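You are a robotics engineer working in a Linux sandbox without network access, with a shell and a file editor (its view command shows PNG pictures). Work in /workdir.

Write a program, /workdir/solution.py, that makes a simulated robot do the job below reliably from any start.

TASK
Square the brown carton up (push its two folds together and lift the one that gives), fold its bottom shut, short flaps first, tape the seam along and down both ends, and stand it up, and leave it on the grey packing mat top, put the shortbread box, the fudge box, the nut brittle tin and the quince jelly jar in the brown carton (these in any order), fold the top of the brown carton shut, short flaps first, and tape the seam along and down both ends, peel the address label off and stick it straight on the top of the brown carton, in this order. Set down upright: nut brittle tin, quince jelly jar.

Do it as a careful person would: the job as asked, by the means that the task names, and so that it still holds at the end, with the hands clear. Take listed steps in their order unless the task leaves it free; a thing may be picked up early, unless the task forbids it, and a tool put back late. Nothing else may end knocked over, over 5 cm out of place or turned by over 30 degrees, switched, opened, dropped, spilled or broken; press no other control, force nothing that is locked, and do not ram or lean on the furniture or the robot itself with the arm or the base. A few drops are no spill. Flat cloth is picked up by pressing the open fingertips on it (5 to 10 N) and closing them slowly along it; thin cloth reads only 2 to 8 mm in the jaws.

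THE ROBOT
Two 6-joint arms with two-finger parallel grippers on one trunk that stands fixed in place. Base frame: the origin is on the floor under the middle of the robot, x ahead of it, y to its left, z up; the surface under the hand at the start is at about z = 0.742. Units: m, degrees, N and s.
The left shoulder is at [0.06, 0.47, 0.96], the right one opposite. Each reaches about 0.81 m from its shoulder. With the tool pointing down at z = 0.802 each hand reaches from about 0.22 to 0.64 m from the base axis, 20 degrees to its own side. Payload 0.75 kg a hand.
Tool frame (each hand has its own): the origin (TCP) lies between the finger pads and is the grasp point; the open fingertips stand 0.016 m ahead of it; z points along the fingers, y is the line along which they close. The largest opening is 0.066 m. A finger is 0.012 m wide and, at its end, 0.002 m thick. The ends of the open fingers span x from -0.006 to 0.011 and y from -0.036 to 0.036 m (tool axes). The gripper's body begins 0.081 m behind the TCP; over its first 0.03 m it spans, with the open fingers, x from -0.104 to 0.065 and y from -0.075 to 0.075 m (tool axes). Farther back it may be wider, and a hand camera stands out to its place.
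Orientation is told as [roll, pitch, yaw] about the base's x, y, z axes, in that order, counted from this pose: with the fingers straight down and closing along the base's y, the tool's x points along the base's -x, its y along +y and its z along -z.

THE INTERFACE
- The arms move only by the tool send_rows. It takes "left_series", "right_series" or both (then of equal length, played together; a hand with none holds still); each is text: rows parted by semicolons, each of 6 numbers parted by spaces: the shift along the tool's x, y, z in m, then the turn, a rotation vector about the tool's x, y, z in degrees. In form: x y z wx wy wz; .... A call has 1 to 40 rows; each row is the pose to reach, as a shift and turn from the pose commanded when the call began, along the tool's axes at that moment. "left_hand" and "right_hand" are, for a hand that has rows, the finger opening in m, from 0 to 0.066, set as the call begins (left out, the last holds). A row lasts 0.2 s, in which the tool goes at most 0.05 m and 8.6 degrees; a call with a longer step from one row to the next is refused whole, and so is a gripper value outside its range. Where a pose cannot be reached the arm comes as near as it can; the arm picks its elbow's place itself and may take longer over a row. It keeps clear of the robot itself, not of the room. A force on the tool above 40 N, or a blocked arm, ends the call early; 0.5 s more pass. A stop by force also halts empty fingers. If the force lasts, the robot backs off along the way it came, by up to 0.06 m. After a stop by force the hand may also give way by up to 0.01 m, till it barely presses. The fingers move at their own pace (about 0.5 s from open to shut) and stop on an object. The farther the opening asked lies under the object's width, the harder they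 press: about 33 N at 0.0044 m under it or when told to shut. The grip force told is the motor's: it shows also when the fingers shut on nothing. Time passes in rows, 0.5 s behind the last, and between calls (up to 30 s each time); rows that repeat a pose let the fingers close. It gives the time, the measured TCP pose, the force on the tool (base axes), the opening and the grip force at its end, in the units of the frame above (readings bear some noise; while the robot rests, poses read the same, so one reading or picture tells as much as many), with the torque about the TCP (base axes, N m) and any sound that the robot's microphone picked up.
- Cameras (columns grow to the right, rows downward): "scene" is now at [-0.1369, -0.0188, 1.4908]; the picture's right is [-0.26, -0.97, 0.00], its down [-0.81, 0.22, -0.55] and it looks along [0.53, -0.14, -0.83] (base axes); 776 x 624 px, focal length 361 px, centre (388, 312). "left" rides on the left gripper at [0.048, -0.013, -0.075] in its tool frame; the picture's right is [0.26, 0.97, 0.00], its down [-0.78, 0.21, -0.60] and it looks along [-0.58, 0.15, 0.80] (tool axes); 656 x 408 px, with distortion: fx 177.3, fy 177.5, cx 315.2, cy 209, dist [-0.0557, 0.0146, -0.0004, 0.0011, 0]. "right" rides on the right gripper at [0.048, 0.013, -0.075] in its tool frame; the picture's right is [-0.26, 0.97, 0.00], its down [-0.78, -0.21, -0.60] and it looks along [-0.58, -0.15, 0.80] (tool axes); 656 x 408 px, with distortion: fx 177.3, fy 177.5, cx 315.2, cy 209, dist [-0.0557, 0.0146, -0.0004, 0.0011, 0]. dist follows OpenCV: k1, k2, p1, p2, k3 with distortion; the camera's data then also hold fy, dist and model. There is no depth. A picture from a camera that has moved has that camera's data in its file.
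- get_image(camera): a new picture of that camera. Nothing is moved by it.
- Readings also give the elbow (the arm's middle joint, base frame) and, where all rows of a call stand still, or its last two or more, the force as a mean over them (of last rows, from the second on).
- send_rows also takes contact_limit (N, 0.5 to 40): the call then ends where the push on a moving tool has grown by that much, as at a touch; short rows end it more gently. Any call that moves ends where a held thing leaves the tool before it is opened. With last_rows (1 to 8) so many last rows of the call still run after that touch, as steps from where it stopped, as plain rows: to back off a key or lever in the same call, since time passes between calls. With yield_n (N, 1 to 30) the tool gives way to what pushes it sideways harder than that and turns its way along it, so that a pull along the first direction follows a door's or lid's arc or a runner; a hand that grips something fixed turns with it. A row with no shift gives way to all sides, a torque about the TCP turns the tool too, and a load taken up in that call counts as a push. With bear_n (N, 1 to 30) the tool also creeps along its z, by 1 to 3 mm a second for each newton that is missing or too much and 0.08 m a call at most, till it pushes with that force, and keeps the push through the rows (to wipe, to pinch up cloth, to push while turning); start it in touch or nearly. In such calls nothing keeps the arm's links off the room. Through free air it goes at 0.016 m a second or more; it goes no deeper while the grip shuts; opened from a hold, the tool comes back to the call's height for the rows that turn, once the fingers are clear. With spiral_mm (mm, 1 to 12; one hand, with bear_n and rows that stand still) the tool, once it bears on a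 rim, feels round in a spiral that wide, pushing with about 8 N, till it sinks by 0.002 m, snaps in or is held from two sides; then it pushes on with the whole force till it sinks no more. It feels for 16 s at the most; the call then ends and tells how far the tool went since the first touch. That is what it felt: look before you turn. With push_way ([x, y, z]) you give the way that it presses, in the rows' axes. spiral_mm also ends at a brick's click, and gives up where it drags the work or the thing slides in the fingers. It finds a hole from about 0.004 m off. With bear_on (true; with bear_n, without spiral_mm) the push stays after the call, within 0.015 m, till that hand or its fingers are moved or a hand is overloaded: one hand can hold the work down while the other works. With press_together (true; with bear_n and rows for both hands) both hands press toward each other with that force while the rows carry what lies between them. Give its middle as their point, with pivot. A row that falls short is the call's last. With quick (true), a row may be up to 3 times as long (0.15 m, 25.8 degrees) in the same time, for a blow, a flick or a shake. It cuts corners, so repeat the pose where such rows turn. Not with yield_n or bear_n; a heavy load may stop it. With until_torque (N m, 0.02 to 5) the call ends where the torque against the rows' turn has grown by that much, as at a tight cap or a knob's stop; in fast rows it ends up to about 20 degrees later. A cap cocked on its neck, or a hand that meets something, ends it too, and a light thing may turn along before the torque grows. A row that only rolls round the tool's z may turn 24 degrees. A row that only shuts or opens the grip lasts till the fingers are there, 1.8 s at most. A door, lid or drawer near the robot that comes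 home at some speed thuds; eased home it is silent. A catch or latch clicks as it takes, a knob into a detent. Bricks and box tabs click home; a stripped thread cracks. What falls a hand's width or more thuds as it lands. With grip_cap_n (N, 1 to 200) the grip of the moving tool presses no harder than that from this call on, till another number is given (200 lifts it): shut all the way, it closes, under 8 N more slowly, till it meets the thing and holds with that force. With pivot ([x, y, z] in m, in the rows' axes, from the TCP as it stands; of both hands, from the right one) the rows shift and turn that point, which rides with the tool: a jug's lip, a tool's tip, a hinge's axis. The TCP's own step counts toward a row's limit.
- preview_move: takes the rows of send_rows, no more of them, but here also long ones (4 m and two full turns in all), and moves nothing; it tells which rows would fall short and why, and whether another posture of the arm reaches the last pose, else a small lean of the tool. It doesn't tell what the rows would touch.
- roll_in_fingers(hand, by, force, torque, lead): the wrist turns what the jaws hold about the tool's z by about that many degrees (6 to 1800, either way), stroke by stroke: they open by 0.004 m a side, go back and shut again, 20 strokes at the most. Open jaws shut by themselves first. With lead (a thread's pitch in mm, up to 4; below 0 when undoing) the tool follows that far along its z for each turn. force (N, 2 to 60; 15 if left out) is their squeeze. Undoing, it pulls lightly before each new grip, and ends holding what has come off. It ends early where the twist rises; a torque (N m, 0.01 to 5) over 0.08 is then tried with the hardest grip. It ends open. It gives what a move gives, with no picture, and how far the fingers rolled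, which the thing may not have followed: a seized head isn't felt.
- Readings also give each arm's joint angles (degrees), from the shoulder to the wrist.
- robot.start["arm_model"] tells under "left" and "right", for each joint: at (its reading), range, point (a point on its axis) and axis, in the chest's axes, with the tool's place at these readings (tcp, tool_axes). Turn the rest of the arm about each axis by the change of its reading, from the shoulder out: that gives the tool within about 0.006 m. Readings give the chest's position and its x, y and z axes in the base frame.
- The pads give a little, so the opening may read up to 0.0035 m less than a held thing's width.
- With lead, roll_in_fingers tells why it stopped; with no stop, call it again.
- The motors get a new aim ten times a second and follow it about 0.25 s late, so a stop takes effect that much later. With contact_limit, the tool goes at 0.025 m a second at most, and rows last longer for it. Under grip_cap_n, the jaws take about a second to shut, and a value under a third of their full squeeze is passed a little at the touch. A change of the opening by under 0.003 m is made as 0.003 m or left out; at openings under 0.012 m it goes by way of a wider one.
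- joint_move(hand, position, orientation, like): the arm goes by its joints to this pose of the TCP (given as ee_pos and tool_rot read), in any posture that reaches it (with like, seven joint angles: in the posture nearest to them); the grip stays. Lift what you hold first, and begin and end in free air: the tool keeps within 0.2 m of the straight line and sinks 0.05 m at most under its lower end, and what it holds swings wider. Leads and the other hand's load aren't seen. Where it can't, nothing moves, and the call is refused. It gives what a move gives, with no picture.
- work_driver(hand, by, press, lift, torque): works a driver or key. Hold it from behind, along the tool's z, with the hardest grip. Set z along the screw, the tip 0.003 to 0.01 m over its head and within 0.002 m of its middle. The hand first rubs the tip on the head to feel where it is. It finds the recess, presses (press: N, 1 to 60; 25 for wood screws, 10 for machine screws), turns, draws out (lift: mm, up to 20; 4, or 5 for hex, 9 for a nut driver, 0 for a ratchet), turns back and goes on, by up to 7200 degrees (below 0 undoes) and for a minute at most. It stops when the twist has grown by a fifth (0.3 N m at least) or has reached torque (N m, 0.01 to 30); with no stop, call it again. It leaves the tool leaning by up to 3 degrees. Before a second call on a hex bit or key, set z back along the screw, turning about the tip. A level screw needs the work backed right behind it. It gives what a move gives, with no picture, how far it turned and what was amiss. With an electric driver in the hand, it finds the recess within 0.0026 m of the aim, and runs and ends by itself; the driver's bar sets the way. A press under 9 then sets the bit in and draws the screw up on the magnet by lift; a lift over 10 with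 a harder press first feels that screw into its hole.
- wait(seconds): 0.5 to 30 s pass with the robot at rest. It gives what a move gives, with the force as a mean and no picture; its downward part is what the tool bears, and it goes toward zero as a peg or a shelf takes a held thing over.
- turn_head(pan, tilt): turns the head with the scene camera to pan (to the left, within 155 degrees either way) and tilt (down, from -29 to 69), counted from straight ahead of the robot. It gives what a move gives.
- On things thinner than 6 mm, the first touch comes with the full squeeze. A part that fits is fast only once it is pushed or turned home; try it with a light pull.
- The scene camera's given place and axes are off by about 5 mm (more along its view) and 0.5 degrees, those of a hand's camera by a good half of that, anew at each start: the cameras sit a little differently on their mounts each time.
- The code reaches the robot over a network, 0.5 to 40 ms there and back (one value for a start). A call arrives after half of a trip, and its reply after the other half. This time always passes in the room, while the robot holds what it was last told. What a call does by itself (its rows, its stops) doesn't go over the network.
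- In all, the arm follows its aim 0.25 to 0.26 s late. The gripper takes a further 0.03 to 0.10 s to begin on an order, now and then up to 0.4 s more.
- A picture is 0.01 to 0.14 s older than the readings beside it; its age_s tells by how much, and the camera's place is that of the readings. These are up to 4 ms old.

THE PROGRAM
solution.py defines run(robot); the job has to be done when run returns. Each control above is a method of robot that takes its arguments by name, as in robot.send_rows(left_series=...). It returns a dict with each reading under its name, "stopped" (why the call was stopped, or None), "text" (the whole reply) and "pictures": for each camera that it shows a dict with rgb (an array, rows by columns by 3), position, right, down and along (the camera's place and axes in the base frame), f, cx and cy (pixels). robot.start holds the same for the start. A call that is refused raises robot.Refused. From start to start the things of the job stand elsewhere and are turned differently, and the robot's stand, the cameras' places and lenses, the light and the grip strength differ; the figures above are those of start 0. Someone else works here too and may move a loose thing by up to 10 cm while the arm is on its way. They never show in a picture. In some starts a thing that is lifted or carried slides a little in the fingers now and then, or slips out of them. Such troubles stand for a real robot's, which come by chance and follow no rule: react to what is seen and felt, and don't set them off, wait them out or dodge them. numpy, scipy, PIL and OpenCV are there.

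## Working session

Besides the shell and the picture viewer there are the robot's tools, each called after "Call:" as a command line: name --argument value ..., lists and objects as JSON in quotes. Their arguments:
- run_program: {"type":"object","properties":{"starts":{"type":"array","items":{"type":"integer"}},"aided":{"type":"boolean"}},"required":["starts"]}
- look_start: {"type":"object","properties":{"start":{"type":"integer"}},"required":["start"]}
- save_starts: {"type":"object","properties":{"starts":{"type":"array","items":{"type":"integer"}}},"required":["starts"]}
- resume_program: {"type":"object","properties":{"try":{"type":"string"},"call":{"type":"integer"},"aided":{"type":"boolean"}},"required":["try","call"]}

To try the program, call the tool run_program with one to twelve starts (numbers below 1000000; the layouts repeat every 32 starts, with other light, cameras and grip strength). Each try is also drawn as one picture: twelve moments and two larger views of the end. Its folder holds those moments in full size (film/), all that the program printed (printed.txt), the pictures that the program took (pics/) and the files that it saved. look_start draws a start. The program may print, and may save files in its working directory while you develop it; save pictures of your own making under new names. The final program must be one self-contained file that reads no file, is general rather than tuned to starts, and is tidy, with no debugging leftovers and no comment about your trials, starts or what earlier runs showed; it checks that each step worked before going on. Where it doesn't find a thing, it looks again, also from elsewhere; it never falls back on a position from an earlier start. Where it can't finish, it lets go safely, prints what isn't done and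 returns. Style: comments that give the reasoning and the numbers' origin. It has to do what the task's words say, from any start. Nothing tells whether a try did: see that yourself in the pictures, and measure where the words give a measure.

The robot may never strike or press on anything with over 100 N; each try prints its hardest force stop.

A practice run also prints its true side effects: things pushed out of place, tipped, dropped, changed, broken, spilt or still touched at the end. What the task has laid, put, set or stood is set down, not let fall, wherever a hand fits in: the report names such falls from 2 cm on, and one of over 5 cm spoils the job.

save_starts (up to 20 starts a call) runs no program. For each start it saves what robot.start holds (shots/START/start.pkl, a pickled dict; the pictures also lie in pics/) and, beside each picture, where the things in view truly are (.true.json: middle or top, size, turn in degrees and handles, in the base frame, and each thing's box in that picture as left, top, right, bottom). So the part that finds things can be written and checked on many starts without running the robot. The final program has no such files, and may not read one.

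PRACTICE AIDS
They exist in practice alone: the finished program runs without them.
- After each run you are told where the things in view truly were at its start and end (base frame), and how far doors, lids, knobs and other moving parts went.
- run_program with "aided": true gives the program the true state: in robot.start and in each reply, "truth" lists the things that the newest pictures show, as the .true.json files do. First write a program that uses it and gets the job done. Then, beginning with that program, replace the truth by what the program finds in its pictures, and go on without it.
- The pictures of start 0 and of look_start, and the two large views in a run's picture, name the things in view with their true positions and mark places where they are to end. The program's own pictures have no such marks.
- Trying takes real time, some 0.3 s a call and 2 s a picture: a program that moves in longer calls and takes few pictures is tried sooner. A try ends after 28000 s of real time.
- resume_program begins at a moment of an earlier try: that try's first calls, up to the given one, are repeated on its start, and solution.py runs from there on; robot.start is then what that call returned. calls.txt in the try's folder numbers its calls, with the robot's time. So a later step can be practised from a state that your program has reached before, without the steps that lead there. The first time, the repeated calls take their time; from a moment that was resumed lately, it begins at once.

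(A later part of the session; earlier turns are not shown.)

```bash
cd /workdir && cat dev/base.py
```

```text
import math
import re
from itertools import product

import cv2
import numpy as np
from scipy.ndimage import map_coordinates
from scipy.optimize import least_squares
from scipy.spatial.distance import cdist
from scipy.spatial.transform import Rotation


# ---------------------------------------------------------------- geometry

def vec(*v):
    return np.array(v, float)


EX, EY, EZ = np.eye(3)
DOWN = np.diag([-1.0, 1.0, -1.0])  # the tool's axes at roll = pitch = yaw = 0


def unit(v):
    return np.asarray(v, float) / np.linalg.norm(v)


def cos(deg):
    return math.cos(math.radians(deg))


def sin(deg):
    return math.sin(math.radians(deg))


def wrap(deg, period=360.0):
    return (deg + period / 2) % period - period / 2


def rx(deg):
    c, s = cos(deg), sin(deg)
    return np.array([[1, 0, 0], [0, c, -s], [0, s, c]])


def ry(deg):
    c, s = cos(deg), sin(deg)
    return np.array([[c, 0, s], [0, 1, 0], [-s, 0, c]])


def rz(deg):
    c, s = cos(deg), sin(deg)
    return np.array([[c, -s, 0], [s, c, 0], [0, 0, 1]])


def turn(rotvec):
    return Rotation.from_rotvec(rotvec, degrees=True).as_matrix()


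def turn_between(Ra, Rb):
    """Rotation vector (degrees, in Ra's axes) that takes Ra to Rb."""
    return Rotation.from_matrix(Ra.T @ Rb).as_rotvec(degrees=True)


def from_rpy(rpy):
    return rz(rpy[2]) @ ry(rpy[1]) @ rx(rpy[0]) @ DOWN


def to_rpy(R):
    return Rotation.from_matrix(R @ DOWN).as_euler("xyz", degrees=True)


def heading(v):
    return math.degrees(math.atan2(v[1], v[0]))


def aim(azimuth, tilt, roll=0.0):
    """Tool axes with the fingers leaning `tilt` out of the vertical toward `azimuth`.

    At roll 0 the jaws close level and the tall camera bracket (tool -x) is on the upper side.
    """
    return rz(azimuth) @ ry(-tilt) @ DOWN @ rz(roll)


def flat(azimuth):
    return vec(cos(azimuth), sin(azimuth), 0)


def tool(pointing, closing, bracket):
    """Tool axes from the fingers' direction, the jaws' line and the side for the tall bracket."""
    z = unit(pointing)
    x = unit(np.cross(closing, z))
    x = -x if x @ bracket > 0 else x
    return np.column_stack([x, np.cross(z, x), z])


def fingertip(y=0.0):
    """The end of a finger that stands `y` beside the tool's middle, in tool axes."""
    return vec(0.002, y, 0.016)


def edgewise(azimuth, tilt, side):
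    """As aim(), with one finger under the other and the bracket to the left (side 1) or right."""
    return aim(azimuth, tilt, -90 * side)


def lower_tip(R, opening):
    return fingertip(-np.sign(R[2, 1]) * (opening / 2 + 0.002))


def put(point, R, part):
    """TCP pose that puts `part` (a point in tool axes) at `point`."""
    return np.asarray(point, float) - R @ part, R


# ---------------------------------------------------------------- arm model
# Link lengths and joint ranges are those of robot.start["arm_model"].

HANDS = ("left", "right")
SHOULDER = {"left": vec(0.06, 0.47, 0.96), "right": vec(0.06, -0.47, 0.96)}
SENSE = {"left": vec(-1, 1, 1, -1, 1, -1), "right": np.ones(6)}
UPPER_ARM, FOREARM, WRIST_TO_TCP = math.hypot(0.3, 0.06), 0.3, 0.2
ELBOW_KINK = math.degrees(math.atan2(0.06, 0.3))
JOINT_LOW, JOINT_HIGH = vec(-165, -100, 5, -165, -100, -165), vec(165, 70, 170, 165, 122, 165)


def links(hand, q):
    """Elbow, wrist and TCP positions and the tool's axes at the joint angles q."""
    q = q * SENSE[hand]
    elbow = SHOULDER[hand] + (rz(q[0]) @ ry(q[1] + ELBOW_KINK))[:, 2] * UPPER_ARM
    R = rz(q[0]) @ ry(q[1] + q[2])
    wrist = elbow + R[:, 2] * FOREARM
    R = R @ rz(q[3]) @ ry(q[4]) @ rz(q[5])
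    return elbow, wrist, wrist + R[:, 2] * WRIST_TO_TCP, R


def solve_joints(hand, p, R, near=None):
    """Joint angles for a TCP pose, in the posture nearest to `near`; None out of reach."""
    d = p - R[:, 2] * WRIST_TO_TCP - SHOULDER[hand]
    c = (d @ d - UPPER_ARM ** 2 - FOREARM ** 2) / (2 * UPPER_ARM * FOREARM)
    if abs(c) > 1:
        return None
    bend = math.acos(c)
    lean = math.atan2(math.hypot(d[0], d[1]), d[2])
    lean -= math.atan2(FOREARM * math.sin(bend), UPPER_ARM + FOREARM * c)
    arm = [heading(d), math.degrees(lean) - ELBOW_KINK, math.degrees(bend) + ELBOW_KINK]
    W = (rz(arm[0]) @ ry(arm[1] + arm[2])).T @ R
    pitch = math.degrees(math.acos(min(1.0, max(-1.0, W[2, 2]))))
    both = [vec(*arm, heading(s * W[:, 2]), s * pitch, heading([-s * W[2, 0], s * W[2, 1]])) * SENSE[hand]
            for s in (1, -1)]
    if near is None:
        return both[0]
    return min((near + wrap(q - near) for q in both), key=lambda q: np.abs(q - near).sum())


def joint_margin(q):
    return -180.0 if q is None else min((q - JOINT_LOW).min(), (JOINT_HIGH - q).min())


def joint_lag(hand, q, way):
    """How far (degrees) each joint rests from its command after it has moved `way` (-1 to 1).

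    A soft joint sags with the weight that it bears and trails by its friction, which grows
    with that weight too. The factors are a least-squares fit to free moves of these arms.
    """
    elbow, wrist, _, R = links(hand, q)
    a = q * SENSE[hand]
    lift_axis = rz(a[0])[:, 1]
    pitch_axis = (rz(a[0]) @ ry(a[1] + a[2]) @ rz(a[3]))[:, 1]
    gripper = wrist + R[:, 2] * 0.1
    shoulder = np.cross(EZ, gripper + 0.6 * wrist + 1.2 * elbow - 2.8 * SHOULDER[hand]) @ lift_axis
    moment = np.cross(EZ, gripper - wrist)
    roll, pitch = moment @ unit(wrist - elbow) * SENSE[hand][3], moment @ pitch_axis
    sag = vec(0, 0.16 + 0.9 * shoulder, 0.53, 5.5 * roll, 2.9 * pitch - 0.07, 0.05)
    friction = vec(0.1, 0.22 + 0.62 * abs(shoulder), 0.5, 0.12 + 2.2 * abs(roll), 0.24, 0.16)
    return sag - friction * way


# ---------------------------------------------------------------- choosing routes

TABLE, MAT = 0.740, 0.741
PLATE_EDGE, PLATE_TOP = 0.18, 0.83  # the robot's own base plate
# Outline of the gripper in tool axes: its rail, the hand camera, the tall bracket, the fingers' roots.
GRIPPER = np.array(
    [(x, y, z) for z in (-0.081, -0.111) for x in (-0.018, 0.018) for y in np.linspace(-0.075, 0.075, 7)]
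    + [(x, y, z) for y in (-0.025, 0.025) for x, z in
       ((0.065, -0.075), (0.065, -0.1), (0.04, -0.075), (-0.045, -0.115), (-0.075, -0.112), (-0.104, -0.102), (-0.112, -0.13))])


def outline(p, R):
    return p + GRIPPER @ R.T


def outside(*beyond):
    """Distance from a solid, given how far a point lies beyond each of its sides."""
    beyond = np.array(beyond)
    return np.linalg.norm(np.maximum(beyond, 0), axis=0) + np.minimum(beyond.max(axis=0), 0)


# An obstacle is a function that gives the distance of points from it.
def table(points):
    return np.minimum(points[:, 2] - TABLE, outside(points[:, 0] - PLATE_EDGE, points[:, 2] - PLATE_TOP))


def post(x, y, radius, top):
    return lambda points: outside(np.hypot(*(points[:, :2] - (x, y)).T) - radius, points[:, 2] - top)


def other_hand(*poses):
    cloud = np.vstack([outline(*pose) for pose in poses])
    return lambda points: cdist(points, cloud).min(axis=1) - 0.025


def clearance(poses, obstacles):
    """Room (m) around the gripper and around the wrist's motors, a ball of 0.06."""
    points = np.vstack([outline(*pose) for pose in poses])
    wrists = np.array([p - R[:, 2] * WRIST_TO_TCP for p, R in poses])
    return min(min(solid(points).min(), solid(wrists).min() - 0.06) for solid in (table, *obstacles))


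def rate_route(hand, poses, obstacles=(), start=None, least=-180.0):
    """How much room a route leaves (degrees in the joints, mm around the gripper), and its first posture."""
    best = (least, None)
    if any(solve_joints(hand, *pose) is None for pose in poses):
        return best
    poses = poses[:1] + [pose for a, b in zip(poses, poses[1:]) for pose in between(a, b, steps_between(a, b, 0.05, 12))]
    room = 1000 * clearance(poses, obstacles)
    q = solve_joints(hand, *poses[0])
    for first in [start] if start is not None else (q, wrap(q * vec(1, 1, 1, 1, -1, 1) + vec(0, 0, 0, 180, 0, 180))):
        margin, last = room, first
        for pose in poses:
            q = solve_joints(hand, *pose, last)
            # Near its straight posture the wrist would have to whirl round: no more than 35 degrees a step.
            margin = min(margin, joint_margin(q), 0 if q is None else 35 - np.abs(q - last).max())
            if margin <= best[0]:
                break
            last = q
        else:
            best = (margin, first)
    return best


def choose(hand, route, options, obstacles=(), enough=10, start=None):
    """The first option whose route leaves enough room, else the roomiest; and its first posture."""
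    best = (-180.0, None, None)
    for option in options:
        margin, q = rate_route(hand, route(*option), obstacles, start, best[0])
        if margin > best[0]:
            best = (margin, option, q)
        if margin >= enough:
            break
    note("choose", hand, route.__name__, best)
    if best[0] < -3:
        raise Stuck("the %s hand has no way to %s" % (hand, route.__name__.replace("_", " ")))
    return best[1:]


# ---------------------------------------------------------------- moving

class Stuck(Exception):
    """A step that did not work and cannot be tried again."""


class Arm:
    """What is wanted of one arm (goal) and what the robot was last told (command)."""

    def __init__(self, hand):
        self.hand = hand
        self.goal = self.command = self.q = None
        self.way = np.zeros(6)   # the way in which each joint last moved
        self.trim = np.zeros(3)  # what the lag model misses at this place

    def row(self, p, R):
        """Take the next goal; return the command that brings the soft arm there."""
        q = solve_joints(self.hand, p + self.trim, R, self.q)
        if joint_margin(q) < min(0.0, joint_margin(self.q)) - 0.5:
            raise Stuck("the %s hand cannot reach %s %s" % (self.hand, np.round(p, 3), q if q is None else q.round()))
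        self.goal = (p, R)
        self.way = np.clip(self.way + (q - self.q) / 0.15, -1, 1)
        self.q = q
        return links(self.hand, q - joint_lag(self.hand, q, self.way))[2:]


class Body:
    """Both arms and the head. Poses are (position, axes); None keeps what is there."""

    def __init__(self, robot):
        self.robot = robot
        self.now = robot.start
        self.arm = {hand: Arm(hand) for hand in HANDS}
        self.holding = False  # whether a thing that leaves the fingers matters just now
        self.take_over(HANDS)

    def take_over(self, hands):
        """After a stop the robot holds the measured pose: go on from there."""
        for hand in hands:
            arm = self.arm[hand]
            arm.q, arm.way, arm.trim = self.joints(hand), np.zeros(6), np.zeros(3)
            arm.command = arm.row(*self.pose(hand))

    def pose(self, hand):
        return vec(*self.now[hand + "_ee_pos"]), from_rpy(self.now[hand + "_tool_rot"])

    def goal(self, hand):
        return self.arm[hand].goal

    def joints(self, hand):
        return np.delete(self.now[hand + "_joint angles"], 2)

    def where(self, hand, part):
        p, R = self.pose(hand)
        return p + R @ part

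    def lag(self, hand):
        """Measured minus wanted position: what the hand touches pushes it this way."""
        return self.pose(hand)[0] - self.goal(hand)[0]

    def opening(self, hand):
        return self.now[hand + "_opening"]

    def send(self, goals, jaws, options, stumbles=3):
        """Play equally long lists of goals; False if a force or a lost hold stopped the robot."""
        rows, source = {hand: [] for hand in goals}, []
        last = {hand: self.arm[hand].command for hand in goals}
        for index, poses in enumerate(zip(*goals.values())):
            new = {hand: self.arm[hand].row(*pose) for hand, pose in zip(goals, poses)}
            parts = max(steps_between(last[hand], new[hand], 0.048, 8.3) for hand in goals)
            for hand in goals:
                rows[hand] += between(last[hand], new[hand], parts)
            source += [index] * parts
            last = new
        for first in range(0, len(source), 40):
            call = {hand + "_hand": float(width) for hand, width in jaws.items()}
            for hand in goals:
                p0, R0 = self.arm[hand].command
                chunk = rows[hand][first:first + 40]
                call[hand + "_series"] = ";".join(
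                    " ".join("%.6f" % v for v in (*(R0.T @ (p - p0)), *turn_between(R0, R))) for p, R in chunk)
                self.arm[hand].command = chunk[-1]
            self.now = self.robot.send_rows(**call, **options)
            # A row that falls a little short, or a thing that only brushed both fingers, is no reason to give up.
            stumble = re.search(r"out of reach.*?row (\d+)", self.now["text"])
            if not self.holding and "left the tool" in (self.now["stopped"] or ""):
                stumble = re.search(r"row (\d+)", self.now["stopped"])
            if stumble or self.now["stopped"]:
                self.take_over(goals)
                if not stumble:
                    return False
                if not stumbles:
                    raise Stuck("a move keeps falling short")
                reached = source[min(first + int(stumble[1]), len(source) - 1)]
                return self.send({hand: goals[hand][reached:] for hand in goals}, jaws, options, stumbles - 1)
        return True

    def move_both(self, waypoints, jaws=None, step=0.035, swing=6.5, **options):
        """Straight lines through waypoints ({hand: pose}), the hands in step with each other."""
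        jaws = jaws or {}
        at = {hand: self.goal(hand) for hand in HANDS if hand in jaws or any(hand in w for w in waypoints)}
        goals = {hand: [] for hand in at}
        for waypoint in waypoints:
            to = {}
            for hand, (p0, R0) in at.items():
                p, R = waypoint.get(hand, (None, None))
                to[hand] = (p0 if p is None else np.asarray(p, float), R0 if R is None else R)
            parts = max(steps_between(at[hand], to[hand], step, swing) for hand in at)
            for hand in at:
                goals[hand] += between(at[hand], to[hand], parts)
            at = to
        return self.send(goals, jaws, options)

    def move(self, hand, *poses, jaws=None, **options):
        return self.move_both([{hand: pose} for pose in poses], None if jaws is None else {hand: jaws}, **options)

    def shift(self, hand, by, **options):
        return self.move(hand, (self.goal(hand)[0] + by, None), **options)

    def grip(self, hand, width, **options):
        return self.move(hand, (None, None), (None, None), jaws=width, **options)

    def settle(self, *hands, within=0.0015):
        """In free air: trim away the last millimetres between reading and goal."""
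        for _ in range(3):
            off = [hand for hand in hands if np.linalg.norm(self.lag(hand)) > within]
            if not off:
                return
            for hand in off:
                self.arm[hand].trim = np.clip(self.arm[hand].trim - 0.8 * self.lag(hand), -0.015, 0.015)
            self.move_both([{hand: (None, None) for hand in off}])

    def follow(self, waypoints, most=0.035, **options):
        """Go through waypoints against a springy load, leaning on by what the hands lag after each."""
        for waypoint in waypoints:
            if not self.move_both([waypoint], **options):
                return False
            for hand in waypoint:
                trim = self.arm[hand].trim - 0.8 * self.lag(hand)
                self.arm[hand].trim = trim * min(1.0, most / np.linalg.norm(trim))
            show(self, 'follow')
        return True

    def relax(self, *hands):
        """The next move no longer leans on anything."""
        for hand in hands:
            self.arm[hand].trim = np.zeros(3)

    def jump(self, hand, p, R, like=None):
        """Go by the joints. This also makes the robot's command exactly known again."""
        arm = self.arm[hand]
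        q = solve_joints(hand, p, R, arm.q if like is None else like)
        if joint_margin(q) < -8:
            raise Stuck("the %s hand cannot reach %s %s" % (hand, np.round(p, 3), q if q is None else q.round()))
        # A long way may be refused whole: then go by way of the joints' halfway angles, wrist raised.
        halfway = (arm.q + q) / 2
        halfway[1:3] = np.minimum(halfway[1:3], (0, 100))
        if not (self.by_joints(hand, q) or self.by_joints(hand, halfway) and self.by_joints(hand, q)):
            raise Stuck("the %s arm finds no way to %s" % (hand, np.round(p, 3)))

    def by_joints(self, hand, q):
        p, R = links(hand, q)[2:]
        try:
            self.now = self.robot.joint_move(hand=hand, position=p.tolist(), orientation=to_rpy(R).tolist(),
                                             like=np.insert(q, 2, 0.0).tolist())
        except self.robot.Refused as e:
            note("refused", hand, self.arm[hand].q.round(), q.round(), str(e)[:300])
            return False
        arm = self.arm[hand]
        arm.goal = arm.command = (p, R)
        arm.q, arm.way, arm.trim = q, np.zeros(6), np.zeros(3)
        if self.now["stopped"]:
            self.take_over([hand])
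        return not self.now["stopped"]

    def force(self, hand):
        return vec(*self.now[hand + "_wrist_force"])

    def press(self, hand, way, most, give=0.009):
        """Creep along `way` until the hand stays `give` behind or bears 18 N; False if nothing is met.

        Friction alone leaves a hand up to 5 mm behind and shows as up to 12 N, so less proves nothing.
        """
        for _ in range(math.ceil(most / 0.004)):
            if not self.shift(hand, 0.004 * way):
                return True
            if -self.lag(hand) @ way > give or -self.force(hand) @ way > 18:
                return True
        return False

    def glide(self, hand, by, step=0.005):
        """Move level in short steps, trimming the height after each: good to about a millimetre."""
        parts = math.ceil(np.linalg.norm(by) / step)
        for part in range(parts):
            if not self.shift(hand, by / parts):
                return False
            note('glide', np.round(self.lag(hand) * 1000, 1))
            if part:
                self.arm[hand].trim = self.arm[hand].trim - 0.6 * self.lag(hand)[2] * EZ
        return True

    def wait(self, seconds):
        self.now = self.robot.wait(seconds=seconds)

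    def picture(self, camera):
        return self.robot.get_image(camera=camera)["pictures"][camera]


def steps_between(a, b, step, swing):
    return max(1, math.ceil(max(np.linalg.norm(b[0] - a[0]) / step,
                                np.linalg.norm(turn_between(a[1], b[1])) / swing)))


def between(a, b, parts):
    w = turn_between(a[1], b[1])
    return [(a[0] + (b[0] - a[0]) * t, a[1] @ turn(w * t)) for t in np.arange(1, parts + 1) / parts]
```

```bash
cd /workdir && cat dev/carton.py dev/dbg.py dev/job1.py
```

```text
# ---------------------------------------------------------------- the carton

LONG, SHORT, FLAP, BOARD, SLOT = 0.22, 0.15, 0.075, 0.004, 0.002
HINGE = (0.051, 0.047)  # long and short flaps hinge this far from the walls' middle


class Carton:
    """Where the carton is and how it is folded.

    Its x runs along a long wall and its z toward the end that is being worked on. Walls 0 to 3
    go round z, the long ones first and third; `skew` is the angle inside corner 0. Flap angles
    (0 straight, 90 shut) are listed for the +z end, then for the other end.
    """

    def __init__(self, centre, R, skew=90.0, flaps=np.zeros(8)):
        self.centre, self.R, self.skew, self.flaps = vec(*centre), R, skew, vec(*flaps)

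    def but(self, **changes):
        return Carton(**{**vars(self), **changes})

    @property
    def yaw(self):
        return heading(self.R[:, 0])

    def corner(self, i):
        along, across = ((-1, -1), (1, -1), (1, 1), (-1, 1))[i % 4]
        return self.centre + self.R @ (along * LONG * EX + across * SHORT * flat(self.skew)) / 2

    def wall(self, i):
        """Middle of the wall's inner face, its direction and its outward normal."""
        a, b = self.corner(i), self.corner(i + 1)
        return (a + b) / 2, unit(b - a), np.cross(unit(b - a), self.R[:, 2])

    def flap(self, i, angle=None):
        """Middle of the hinge, the way from there to the free edge, and the outer face's normal."""
        middle, _, out = self.wall(i)
        end = self.R[:, 2] * (1 if i < 4 else -1)
        angle = self.flaps[i] if angle is None else angle
        return (middle + end * HINGE[i % 2] + out * BOARD / 2,
                end * cos(angle) - out * sin(angle), out * cos(angle) + end * sin(angle))

    def boards(self):
        """Middle, axes and half sizes of the four walls and the eight flaps."""
        boards = []
        for i in range(4):
            middle, along, out = self.wall(i)
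            boards.append((middle + out * BOARD / 2, np.column_stack([along, self.R[:, 2], out]),
                           vec((LONG, SHORT)[i % 2] / 2, HINGE[i % 2], BOARD / 2)))
        for i in range(8):
            hinge, way, normal = self.flap(i)
            boards.append((hinge + way * FLAP / 2, np.column_stack([self.wall(i)[1], way, normal]),
                           vec((LONG, SHORT)[i % 2] / 2 - SLOT, FLAP / 2, BOARD / 2)))
        return boards

    def lowest(self):
        return min(middle[2] - np.abs(axes[2]) @ half for middle, axes, half in self.boards())

    def folded(self, angle, *which):
        return self.but(flaps=[angle if i in which else now for i, now in enumerate(self.flaps)])

    def __call__(self, points):
        """The carton as an obstacle."""
        return np.min([outside(*(np.abs((points - middle) @ axes) - half).T)
                       for middle, axes, half in self.boards()], axis=0)


def lying(x, y, yaw, skew):
    """The carton on a long wall, x along `yaw` and its z to the right of that."""
    return Carton((x, y, MAT + BOARD + SHORT * sin(skew) / 2), rz(yaw) @ rx(90), skew)


def on_end(x, y, yaw, skew=90.0, legs=FLAP):
    """The carton with its z up, standing on its lower flaps' edges or (legs=0) on a shut end."""
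    return Carton((x, y, MAT + max(legs, BOARD / 2) + HINGE[0]), rz(yaw), skew, [0] * 4 + [0 if legs else 90] * 4)


import time, pickle, os
np.set_printoptions(precision=4, suppress=True, linewidth=200)
_log = open('log.txt', 'w', buffering=1)
def log(*a): print(*[(np.round(x, 4) if isinstance(x, (np.ndarray, float)) else x) for x in a], file=_log)
def note(*a):
    if a[0] == 'choose': log(a[1][0], a[2], 'room %.0f' % a[3][0], a[3][1], None if a[3][2] is None else a[3][2].round().astype(int))
    elif a[0] == 'glide': print(a[1][2], end=' ', file=_log)
    else: log(*a)
TRUTH = {}; FAKE = bool(os.environ.get('FAKE'))
class Spy:
    def __init__(s, r): s.r = r; s.start = r.start; s.Refused = r.Refused; s.n = 0; s.note(r.start); s.last = r.start; s.body = None; s.file = open('state.pkl', 'wb'); s.kept = None
    def note(s, rep):
        t = rep.get('truth') or []
        if isinstance(t, dict): t = t['things']
        for x in t: TRUTH[x['name']] = dict(x, n=s.n)
        TRUTH['n'] = s.n
    def save(s): pass
    def __getattr__(s, name):
        def f(**k):
            s.save(); rep = getattr(s.r, name)(**k); s.n += 1; s.note(rep); s.last = rep if 'left_ee_pos' in rep else s.last
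            if rep.get('stopped'): log('STOP', s.n, rep['stopped'][:110])
            for l in rep['text'].split('\n'):
                if l and l != 'taken' and 'joints allow' not in l and 'stops so far' not in l and not l.startswith('stopped in') and not l.startswith(('time_s', 'left_', 'right_', 'chest', 'head pan')): log('TEXT', s.n, l[:160])
            return rep
        return f
def snap(b, name, cam='scene'):
    p = b.picture(cam); cv2.imwrite(name + '.png', p['rgb'][:, :, ::-1]); pickle.dump((p, dict(TRUTH), {k: v for k, v in b.now.items() if k != 'pictures'}), open(name + '.pkl', 'wb')); return p
SIDES = ('front', 'right', 'back', 'left'); LAST = [None]
def true_box(T=None):
    """carton frame: x A->B, y front->back, z toward the BOTTOM end"""
    T = T or TRUTH; n = T['n']; pts = []; skew = LAST[0].skew if LAST[0] else 2.0; flaps = LAST[0].flaps.copy() if LAST[0] else np.zeros(8)
    fresh = {k: x for k, x in T.items() if k != 'n' and x['n'] == n}
    for i, s in enumerate(SIDES):
        x = fresh.get('brown carton %s wall' % s)
        if x: skew = 180 - x['now'] if s == 'back' else x['now']
    m = Carton((0, 0, 0), np.eye(3), skew)
    for i, s in enumerate(SIDES):
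        x = fresh.get('brown carton %s wall' % s if i else 'brown carton')
        if x: pts.append((m.wall(i)[0] + 0.002 * m.wall(i)[2], x['centre']))
        for j, e in ((i, 'bottom'), (i + 4, 'top')):
            x = fresh.get('brown carton %s %s flap' % (s, e))
            if x:
                flaps[j] = x['now']; h, d, _ = m.flap(j, x['now']); pts += [(h, x['pivot']), (h + d * 0.0375, x['centre']), (h + m.wall(i)[1] * (0.1 if j > 3 else -0.1), vec(*x['pivot']) + 0.1 * vec(*x['axis']))]
    if len(pts) < 3: return LAST[0]
    a, c = (np.array(v, float) for v in zip(*pts)); R = Rotation.align_vectors(c - c.mean(0), a - a.mean(0))[0].as_matrix()
    LAST[0] = Carton(c.mean(0) - R @ a.mean(0), R, skew, flaps); return LAST[0]
def flipped(c):
    return Carton(c.centre, c.R @ rx(180), 180 - c.skew, c.flaps[[6, 5, 4, 7, 2, 1, 0, 3]])
def half_turned(c):
    return Carton(c.centre, c.R @ rz(180), c.skew, c.flaps[[2, 3, 0, 1, 6, 7, 4, 5]])
def like(c, prior):
    return max((c, flipped(c), half_turned(c), half_turned(flipped(c))), key=lambda k: np.trace(k.R.T @ prior.R))
def true_carton(b, prior):
    if FAKE: return prior
    b.picture('scene'); return like(true_box(), prior)
SHOW = []
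def show(b, tag=''):
    o = []; n = TRUTH['n']; c = None if FAKE else true_box()
    if c: o.append('c%s yaw%.0f zt%.0f sk%.0f f%s' % (c.centre.round(3), c.yaw, math.degrees(math.acos(np.clip(c.R[2, 2], -1, 1))), c.skew, ','.join('%.0f' % v for v in c.flaps + 0.01)))
    for k in SHOW:
        x = TRUTH.get(k)
        if x and x['n'] == n: o.append('%s%s y%.0f t%s' % (k[-3:], x.get('centre', x.get('top')), x['yaw'], x.get('tilt')))
    L = b.now
    log('#%d' % n, tag, ' '.join(o), '| ' + ' '.join('%s e%s F%s w%.0f' % (h[0], np.round(b.lag(h) * 1000).astype(int), np.round(L[h + '_wrist_force']).astype(int), 1000 * b.opening(h)) for h in HANDS))
def start_no():
    return int(os.environ.get('FAKE') or os.getcwd().split('start')[-1].split('_')[0])
import glob, copy
def freeze(v):
    if isinstance(v, Carton): return ('Carton', vars(v))
    if isinstance(v, dict): return {k: freeze(x) for k, x in v.items() if not callable(x) or isinstance(x, Carton)}
    return v
def thaw(v):
    if isinstance(v, tuple) and len(v) == 2 and isinstance(v[0], str) and v[0] == 'Carton': return Carton(**v[1])
    if isinstance(v, dict): return {k: thaw(x) for k, x in v.items()}
    return v
def mark(b, name):
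    """a resume point: resume at the call number that is logged"""
    b.wait(0.5); log('MARK', name, 'call', OFFSET[0] + b.robot.n)
    pickle.dump(dict(t=b.now['time_s'], p=b.now['left_ee_pos'] + b.now['right_ee_pos'], n=OFFSET[0] + b.robot.n, name=name, last=freeze(LAST[0]), arms={h: vars(b.arm[h]) for h in HANDS}, mem=freeze(b.mem)), open('mark_%s.pkl' % name, 'wb'))
OFFSET = [0]
def setup(robot, head=True, offset=0):
    robot = Spy(robot); b = Body(robot); b.mem = {}; OFFSET[0] = offset
    if head:
        FAKE or true_box(); robot.turn_head(pan=-5, tilt=50)
        for h in HANDS: b.jump(h, *b.pose(h))
        return b
    for f in sorted(glob.glob('/workdir/runs/*/mark_*.pkl'))[::-1]:
        m = pickle.load(open(f, 'rb'))
        if (os.environ.get('MARK') and f.endswith(os.environ['MARK'] + '.pkl')) or (abs(m['t'] - b.now['time_s']) < 0.3 and np.abs(vec(*m['p']) - vec(*b.now['left_ee_pos'], *b.now['right_ee_pos'])).max() < 0.001):
            for h in HANDS:
                vars(b.arm[h]).update(m['arms'][h])
                if FAKE: robot.r.cmd[h] = b.arm[h].command; robot.r.q[h] = b.arm[h].q
            b.mem = thaw(m['mem']); OFFSET[0] = m['n']; LAST[0] = thaw(m['last']); log('resumed', f); break
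    if FAKE: b.wait(1)
    b.picture('scene')
    return b

def true_posts(m):
    return [post(*TRUTH[k]['centre'][:2], r, z) for k, r, z in (('nut brittle tin', 0.027, 0.802), ('quince jelly jar', 0.026, 0.80), ('fudge box', 0.04, 0.777), ('shortbread box', 0.05, 0.78)) if k in TRUTH] + [post(m[0] + 0.05, m[1] - 0.29, 0.055, 0.80)]

def true_gun(b, prior, name=None):
    if FAKE: return prior
    snap(b, name) if name else b.picture('scene')
    g = TRUTH['red tape gun']
    if g['n'] != TRUTH['n']: log('gun STALE'); return prior
    c, h = vec(*g['centre']), vec(*g['handles'][0])
    def res(w):
        R = turn(w) @ prior[1]
        return np.r_[1000 * (R @ vec(0.0938, 0.0169, 0) - (c - h)), wrap(heading(R[:, 0]) - g['yaw']) * math.hypot(*R[:2, 0]), math.degrees(math.acos(np.clip(R[2, 2], -1, 1))) - g['tilt'], 0.05 * w]
    R = turn(least_squares(res, np.zeros(3)).x) @ prior[1]
    return c + R @ vec(0.0305, 0.009, 0), R


# ---------------------------------------------------------------- putting the carton up

PARK = {"left": (vec(0.30, 0.33, 1.08), aim(-30, 10)), "right": (vec(0.30, -0.42, 1.08), aim(10, 10))}


def raised(pose, by):
    return pose[0] + by * EZ, pose[1]


def backed(pose, by):
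    return pose[0] - by * pose[1][:, 2], pose[1]


def park(b, *hands):
    for hand in hands:
        b.jump(hand, *PARK[hand], like=solve_joints(hand, *PARK[hand]))


def feel_mat(b, hand, point, R, tip):
    """The height at which this fingertip reads when it is on the mat beside `point`."""
    b.move(hand, put((*point[:2], MAT + 0.02), R, tip))
    b.move(hand, put((*point[:2], MAT + 0.004), R, tip), step=0.006)
    if not b.press(hand, -EZ, 0.03):
        raise Stuck("the %s hand does not find the mat" % hand)
    return b.where(hand, tip)[2]


def drag_flat(b, carton, target, obstacles):
    """Slide the flat carton to `target` under two fingertips: they hold better on it than it does on the mat."""
    plan = {}
    for hand, along in (("left", -0.13), ("right", 0.12)):
        def drag_the_carton(tilt, near):
            spots = [pose.centre + pose.R @ vec(along, 0.004, near) for pose in (carton, target)]
            R = aim(heading(spots[0] - SHOULDER[hand]), tilt)
            start, end = (put(spot, R, fingertip()) for spot in spots)
            return [raised(start, 0.12), raised(start, 0.015), raised(start, -0.012), raised(end, -0.012), raised(end, 0.1)]
        option, q = choose(hand, drag_the_carton, product((15, 30, 42), (0.03, 0.08, -0.03)), obstacles)
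        plan[hand] = drag_the_carton(*option)
        b.jump(hand, *plan[hand][0], like=q)
    b.move_both([{hand: plan[hand][1] for hand in HANDS}], {hand: 0.0 for hand in HANDS})
    for hand in HANDS:
        if not b.press(hand, -EZ, 0.04, 0.006):
            raise Stuck("the %s hand does not find the flat carton" % hand)
    show(b, 'pressed')
    b.move_both([{hand: (b.goal(hand)[0] + plan[hand][3][0] - plan[hand][2][0], None) for hand in HANDS}], step=0.008)
    show(b, 'dragged')
    b.move_both([{hand: plan[hand][4] for hand in HANDS}])
    return target


def open_flat(b, carton, obstacles):
    along, near = carton.R[:, 0], carton.R[:, 2]
    ahead = heading(-near)
    ledge = carton.corner(0) + PIN_AT * along + (HINGE[0] + FLAP) * near

    def pin_the_ledge(turned, tilt):
        R = edgewise(ahead + turned, tilt, -1)
        return [put(ledge + 0.02 * near + 0.1 * EZ, R, lower_tip(R, 0))] + [
            put(ledge + d * near - 0.015 * EZ, R, lower_tip(R, 0)) for d in (0.02, -0.012)]

    pin, q = choose("left", pin_the_ledge, product((0, -10, -20), (41, 38, 35)), obstacles, 6)
    above, (_, RL), _ = pin_the_ledge(*pin)
    left_tip = lower_tip(RL, 0)

    def on_the_wall(angle, turned, floor=MAT, out=0.0):
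        azimuth, tilt = ahead + turned + min(angle, 60) / 3, 45 + 0.6 * min(angle, 50)
        slope = max(angle, math.degrees(math.atan2(cos(tilt), sin(tilt) * sin(azimuth - ahead))))
        point = carton.corner(1) + 0.03 * near + along * (SHORT * cos(angle) - 0.025 * cos(slope) + BOARD * sin(angle) + out)
        point[2] = floor + max(0.003, SHORT * sin(angle) - 0.025 * sin(slope))
        R = edgewise(azimuth, tilt, 1)
        return put(point, R, lower_tip(R, 0.06))

    def lift_the_fold(turned):
        start = on_the_wall(0, turned, out=0.04)
        return [raised(start, 0.12), start] + [on_the_wall(angle, turned) for angle in range(0, 111, 10)]

    (turned,), q_right = choose("right", lift_the_fold, product((50, 40, 60)), obstacles, 4)
    b.jump("right", *lift_the_fold(turned)[0], like=q_right)
    b.jump("left", *above, like=q)
    b.move_both([{}], {"left": 0.0, "right": 0.06})
    p, RR = on_the_wall(0, turned, out=0.04)
    floor = feel_mat(b, "right", p + RR @ lower_tip(RR, 0.06), RR, lower_tip(RR, 0.06))
    b.move("right", on_the_wall(0, turned, floor + 0.003, 0.04))
    mat = feel_mat(b, "left", ledge + 0.02 * near, RL, left_tip)
    height = 0.0075
    for attempt in range(4):
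        b.move("left", put((*(ledge + 0.03 * near)[:2], mat + height), RL, left_tip), step=0.01)
        b.glide("left", -0.042 * near)
        log('mat', mat, floor, 'hover', b.where('left', left_tip)[2] - mat); show(b, 'nudged')
        b.move("left", put((*(ledge - 0.015 * near)[:2], mat - 0.01), RL, left_tip), step=0.005)
        level = b.where('left', left_tip)[2] - mat
        log('ledge', level); show(b, 'pin')
        if FAKE or 0.0015 < level < 0.006: break
        height += 0.002 if level < 0.0015 else -0.002
        b.shift("left", 0.035 * EZ)
        b.shift("left", 0.04 * near)
        carton = look(b, carton); along, near = carton.R[:, 0], carton.R[:, 2]
        ledge = carton.corner(0) + PIN_AT * along + (HINGE[0] + FLAP) * near
    carton = look(b, carton)
    along, near = carton.R[:, 0], carton.R[:, 2]
    b.move("right", on_the_wall(0, turned, floor + 0.001, 0.04))
    b.move("right", on_the_wall(0, turned, floor + 0.001, 0.008), step=0.005); show(b, 'under')
    b.move("right", *[on_the_wall(angle, turned, floor) for angle in (10, 20, 30)], step=0.006); show(b, 'th30')
    if not FAKE and true_box().skew < 10: raise Stuck('no open')
    b.move("right", *[on_the_wall(angle, turned, floor) for angle in range(40, 111, 10)], step=0.012); show(b, 'th110')
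    b.wait(5)
    b.move("right", *[on_the_wall(angle, turned, floor) for angle in range(100, 39, -10)], step=0.02)
    b.move_both([{"right": backed(b.goal("right"), 0.05), "left": raised(backed(b.goal("left"), 0.05), 0.01)}])
    b.move_both([{hand: raised(b.goal(hand), 0.12) for hand in HANDS}]); show(b, 'free')
    park(b, "left")
    return carton.but(skew=42.0, centre=carton.corner(0) + carton.R @ (LONG * EX + SHORT * flat(42)) / 2)


def turning(start, end, gap=0.008):
    """Poses of the carton from one rest to another, just clear of the mat in between."""
    poses = []
    for p, R in between((start.centre, start.R), (end.centre, end.R), 9):
        carton = end.but(centre=p, R=R)
        poses.append(carton.but(centre=p + (MAT + gap - carton.lowest()) * EZ))
    return poses


def flap_grip(carton, i, swing, side, offset, bend=0.0):
    """Jaws on flap i, bent outward by `bend`; the fingers cross its edge `swing` off square."""
    hinge, way, normal = carton.flap(i, carton.flaps[i] - bend)
    edge = carton.wall(i)[1]
    return hinge + way * (FLAP - 0.02) + edge * offset, tool(edge * sin(swing) - way * cos(swing), normal, edge * side)


def carry_by_flap(b, carton, flaps, target, obstacles, offset=0.0, hand="right"):
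    def carry_the_carton(i, swing, side):
        # The carton's weight bends the flap by 5 degrees.
        start, end = (flap_grip(pose, i, swing, side, offset) for pose in (carton, target))
        return ([raised(backed(start, 0.06), 0.04), backed(start, 0.06), start]
                + [flap_grip(pose, i, swing, side, offset, 5) for pose in turning(carton, target)]
                + [end, backed(end, 0.07)])

    options = [(i, swing, side) for swing, side, i in product((0, 15, -15, 25, -25, 35, -35), (1, -1), flaps)
               if carton(outline(*flap_grip(carton, i, swing, side, offset))).min() > 0.008]
    option, q = choose(hand, carry_the_carton, options, obstacles, 10)
    route = carry_the_carton(*option)
    b.jump(hand, *route[0], like=q)
    b.move(hand, *route[1:3], jaws=0.05); show(b, 'astride')
    b.grip(hand, 0.0); show(b, 'grip')
    b.move(hand, *route[3:-2], step=0.02, swing=4); show(b, 'over')
    b.move(hand, route[-2], step=0.005); show(b, 'down')
    b.grip(hand, 0.04); show(b, 'let go')
    b.move(hand, route[-1]); show(b, 'away')
    return target


def push_folds(b, carton, hold):
    """Push the two sharp corners of the standing carton together, to the creases' stop at 135 degrees."""
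    def at_corner(hand, skew, tilt, out=0.0):
        share = np.clip((skew - carton.skew) / (135 - carton.skew), 0, 1)
        shape = carton.but(skew=skew)
        i = 0 if hand == "left" else 2
        inward = shape.yaw + skew / 2 + 90 * i
        point = shape.corner(i) + flat(inward) * ((0.026 * cos(skew / 2) - BOARD) / sin(skew / 2) - out) + 0.02 * EZ
        return put(point, aim(inward - 12 * share, tilt), fingertip())

    skews = np.linspace(carton.skew, 138, 10)
    tilts = {}
    for hand in HANDS:
        def push_a_fold(tilt):
            start = at_corner(hand, carton.skew, tilt, 0.06)
            return [raised(start, 0.15), start] + [at_corner(hand, skew, tilt) for skew in skews]
        (tilts[hand],), q = choose(hand, push_a_fold, product((60, 50, 70, 40)))
        b.jump(hand, *push_a_fold(tilts[hand])[0], like=q)

    def both(skew, out=0.0):
        return {hand: at_corner(hand, skew, tilts[hand], out) for hand in HANDS}

    b.move_both([both(carton.skew, 0.06)], {hand: 0.05 for hand in HANDS}); show(b, 'beside')
    b.move_both([both(skew) for skew in skews[:5]], step=0.008); show(b, 'mid')
    b.move_both([both(skew) for skew in skews[5:]], step=0.008); show(b, 'over')
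    b.wait(hold); show(b, 'held')
    b.move_both([both(skew) for skew in skews[::-1]], step=0.012); show(b, 'eased')
    b.move_both([{hand: raised(b.goal(hand), 0.15) for hand in HANDS}]); show(b, 'free')
    return carton.but(skew=90.0)


def side_of(carton, flaps, hand):
    """Which of these flaps faces this hand's side."""
    return max(flaps, key=lambda i: carton.wall(i)[2] @ (EY if hand == "left" else -EY))


def on_flap(carton, i, angle, R, tip, out=0.0):
    """A fingertip on flap i at this angle; it slides toward the hinge so as not to go deep."""
    hinge, way, normal = carton.flap(i, angle)
    return put(hinge + way * np.interp(angle, (0, 90, 135), (0.055, 0.055, 0.04)) + normal * (0.005 + out), R, tip)


def fold_short_flaps(b, carton, hold, over=140):
    angles = np.linspace(0, over, 11)
    plan, obstacles = {}, [carton.folded(135, 1, 3)]
    for hand in HANDS:
        i = side_of(carton, (1, 3), hand)

        def fold_a_short_flap(last, roll):
            def at(angle, out=0.0):
                R = aim(heading(-carton.wall(i)[2]), np.interp(angle, (0, 40, 120), (55, 55, last)), roll)
                return on_flap(carton, i, angle, R, fingertip(), out)
            return [raised(at(0, 0.04), 0.04), at(0, 0.03)] + [at(angle) for angle in angles] + [backed(at(over), 0.09)]
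        option, q = choose(hand, fold_a_short_flap, ((30, 180),), obstacles, 8)
        plan[hand] = fold_a_short_flap(*option)
        obstacles = obstacles + [other_hand(*plan[hand][-2:])]
        b.jump(hand, *plan[hand][0], like=q)
    route = [dict(zip(HANDS, poses)) for poses in zip(plan["left"], plan["right"])]
    b.move_both(route[1:2], {hand: 0.055 for hand in HANDS}); show(b, 'beside')
    b.follow(route[2:-1] + route[-2:-1] * 2, step=0.008)
    snap(b, 'over')
    b.wait(hold); show(b, 'held')
    b.relax(*HANDS)
    b.move_both(route[-1:], step=0.02); show(b, 'free')
    return carton.folded(90, 1, 3)


def fold_long_flaps(b, carton, hold=3):
    """Both hands fold a long flap each, face to face so that the carton stays put. They spring half back."""
    shut = carton.folded(90, 0, 1, 2, 3)
    plan, obstacles = {}, [shut]
    for hand in HANDS:
        i = side_of(carton, (0, 2), hand)

        def fold_a_long_flap(turned, tilt, roll):
            R = aim(heading(-carton.wall(i)[2]) + turned, tilt, roll)
            poses = [on_flap(carton, i, angle, R, fingertip()) for angle in np.linspace(0, 90, 7)]
            beside = on_flap(carton, i, 0, R, fingertip(), 0.025)
            return [raised(beside, 0.05), beside] + poses + [raised(backed(poses[-1], 0.07), 0.04)]
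        option, q = choose(hand, fold_a_long_flap, product((0, 20, -20, 40, -40), (55, 45), (180, 0)), obstacles, 18)
        plan[hand] = fold_a_long_flap(*option)
        obstacles = obstacles + [other_hand(*plan[hand][-2:])]
        b.jump(hand, *plan[hand][0], like=q)
    route = [dict(zip(HANDS, poses)) for poses in zip(plan["left"], plan["right"])]
    b.move_both(route[1:2], {hand: 0.0 for hand in HANDS}); show(b, 'beside')
    b.follow(route[2:-1] + route[-2:-1], step=0.008)
    b.wait(hold); show(b, 'held')
    b.relax(*HANDS)
    b.move_both(route[-1:], step=0.02); show(b, 'free')
    return carton.folded(55, 0, 2)


def lid(carton):
    """The middle of the shut end's outside, and the way along its seam toward the robot."""
    return carton.centre + (HINGE[0] + BOARD / 2) * EZ, carton.R[:, 0] * -np.sign(carton.R[0, 0])


def hold_shut(b, carton, at, high=0.05, give=0.003):
    """The left hand presses both long flaps down, a finger either side of the seam."""
    top, seam = lid(carton)

    def hold_both_flaps(turned, tilt, roll):
        R = aim(heading(seam) + 180 - turned, tilt, roll)
        return [put(top + at * seam + z * EZ, R, fingertip()) for z in (high + 0.04, *np.linspace(high, -give, 5))]

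    option, q = choose("left", hold_both_flaps, product((35, 45), (50, 42, 35), (180, 0)), [carton.folded(90, 0, 1, 2, 3)], 8)
    route = hold_both_flaps(*option)
    b.jump("left", *route[0], like=q)
    b.move("left", route[1], jaws=0.066)
    b.settle("left"); show(b, 'above')
    b.follow([{"left": pose} for pose in route[2:] + route[-1:]], step=0.008)


def crease(b, hand, carton, i, hold=3):
    """Squeeze a half-folded short flap against the inside of its wall, so that it springs back to level."""
    hinge, along, out = carton.flap(i)[0], *carton.wall(i)[1:]

    def crease_a_flap(lean, side):
        R = tool(along * side * sin(lean) - EZ * cos(lean), out, along * side)
        point = hinge - 0.008 * out + along * side * (0.015 + 0.001 * lean)
        return [put(point + height * EZ, R, fingertip()) for height in (0.1, 0.045, 0.02, 0, -0.015, -0.03, -0.03)]

    option, q = choose(hand, crease_a_flap, product((10, 20, 28), (1, -1)), [carton.folded(150, 1, 3)], 8)
    route = crease_a_flap(*option)
    b.jump(hand, *route[0], like=q)
    b.move(hand, route[1], jaws=0.06); show(b, 'above')
    b.follow([{hand: pose} for pose in route[2:]], 0.02, step=0.008)
    for w in (0.04, 0.03, 0.02, 0.012, 0.0):
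        b.grip(hand, w); show(b, 'w'); log(b.now[hand + '_finger_force'])
    b.wait(hold)
    b.relax(hand)
    b.grip(hand, 0.05); show(b, 'open')
    b.move(hand, route[0]); show(b, 'free')
```

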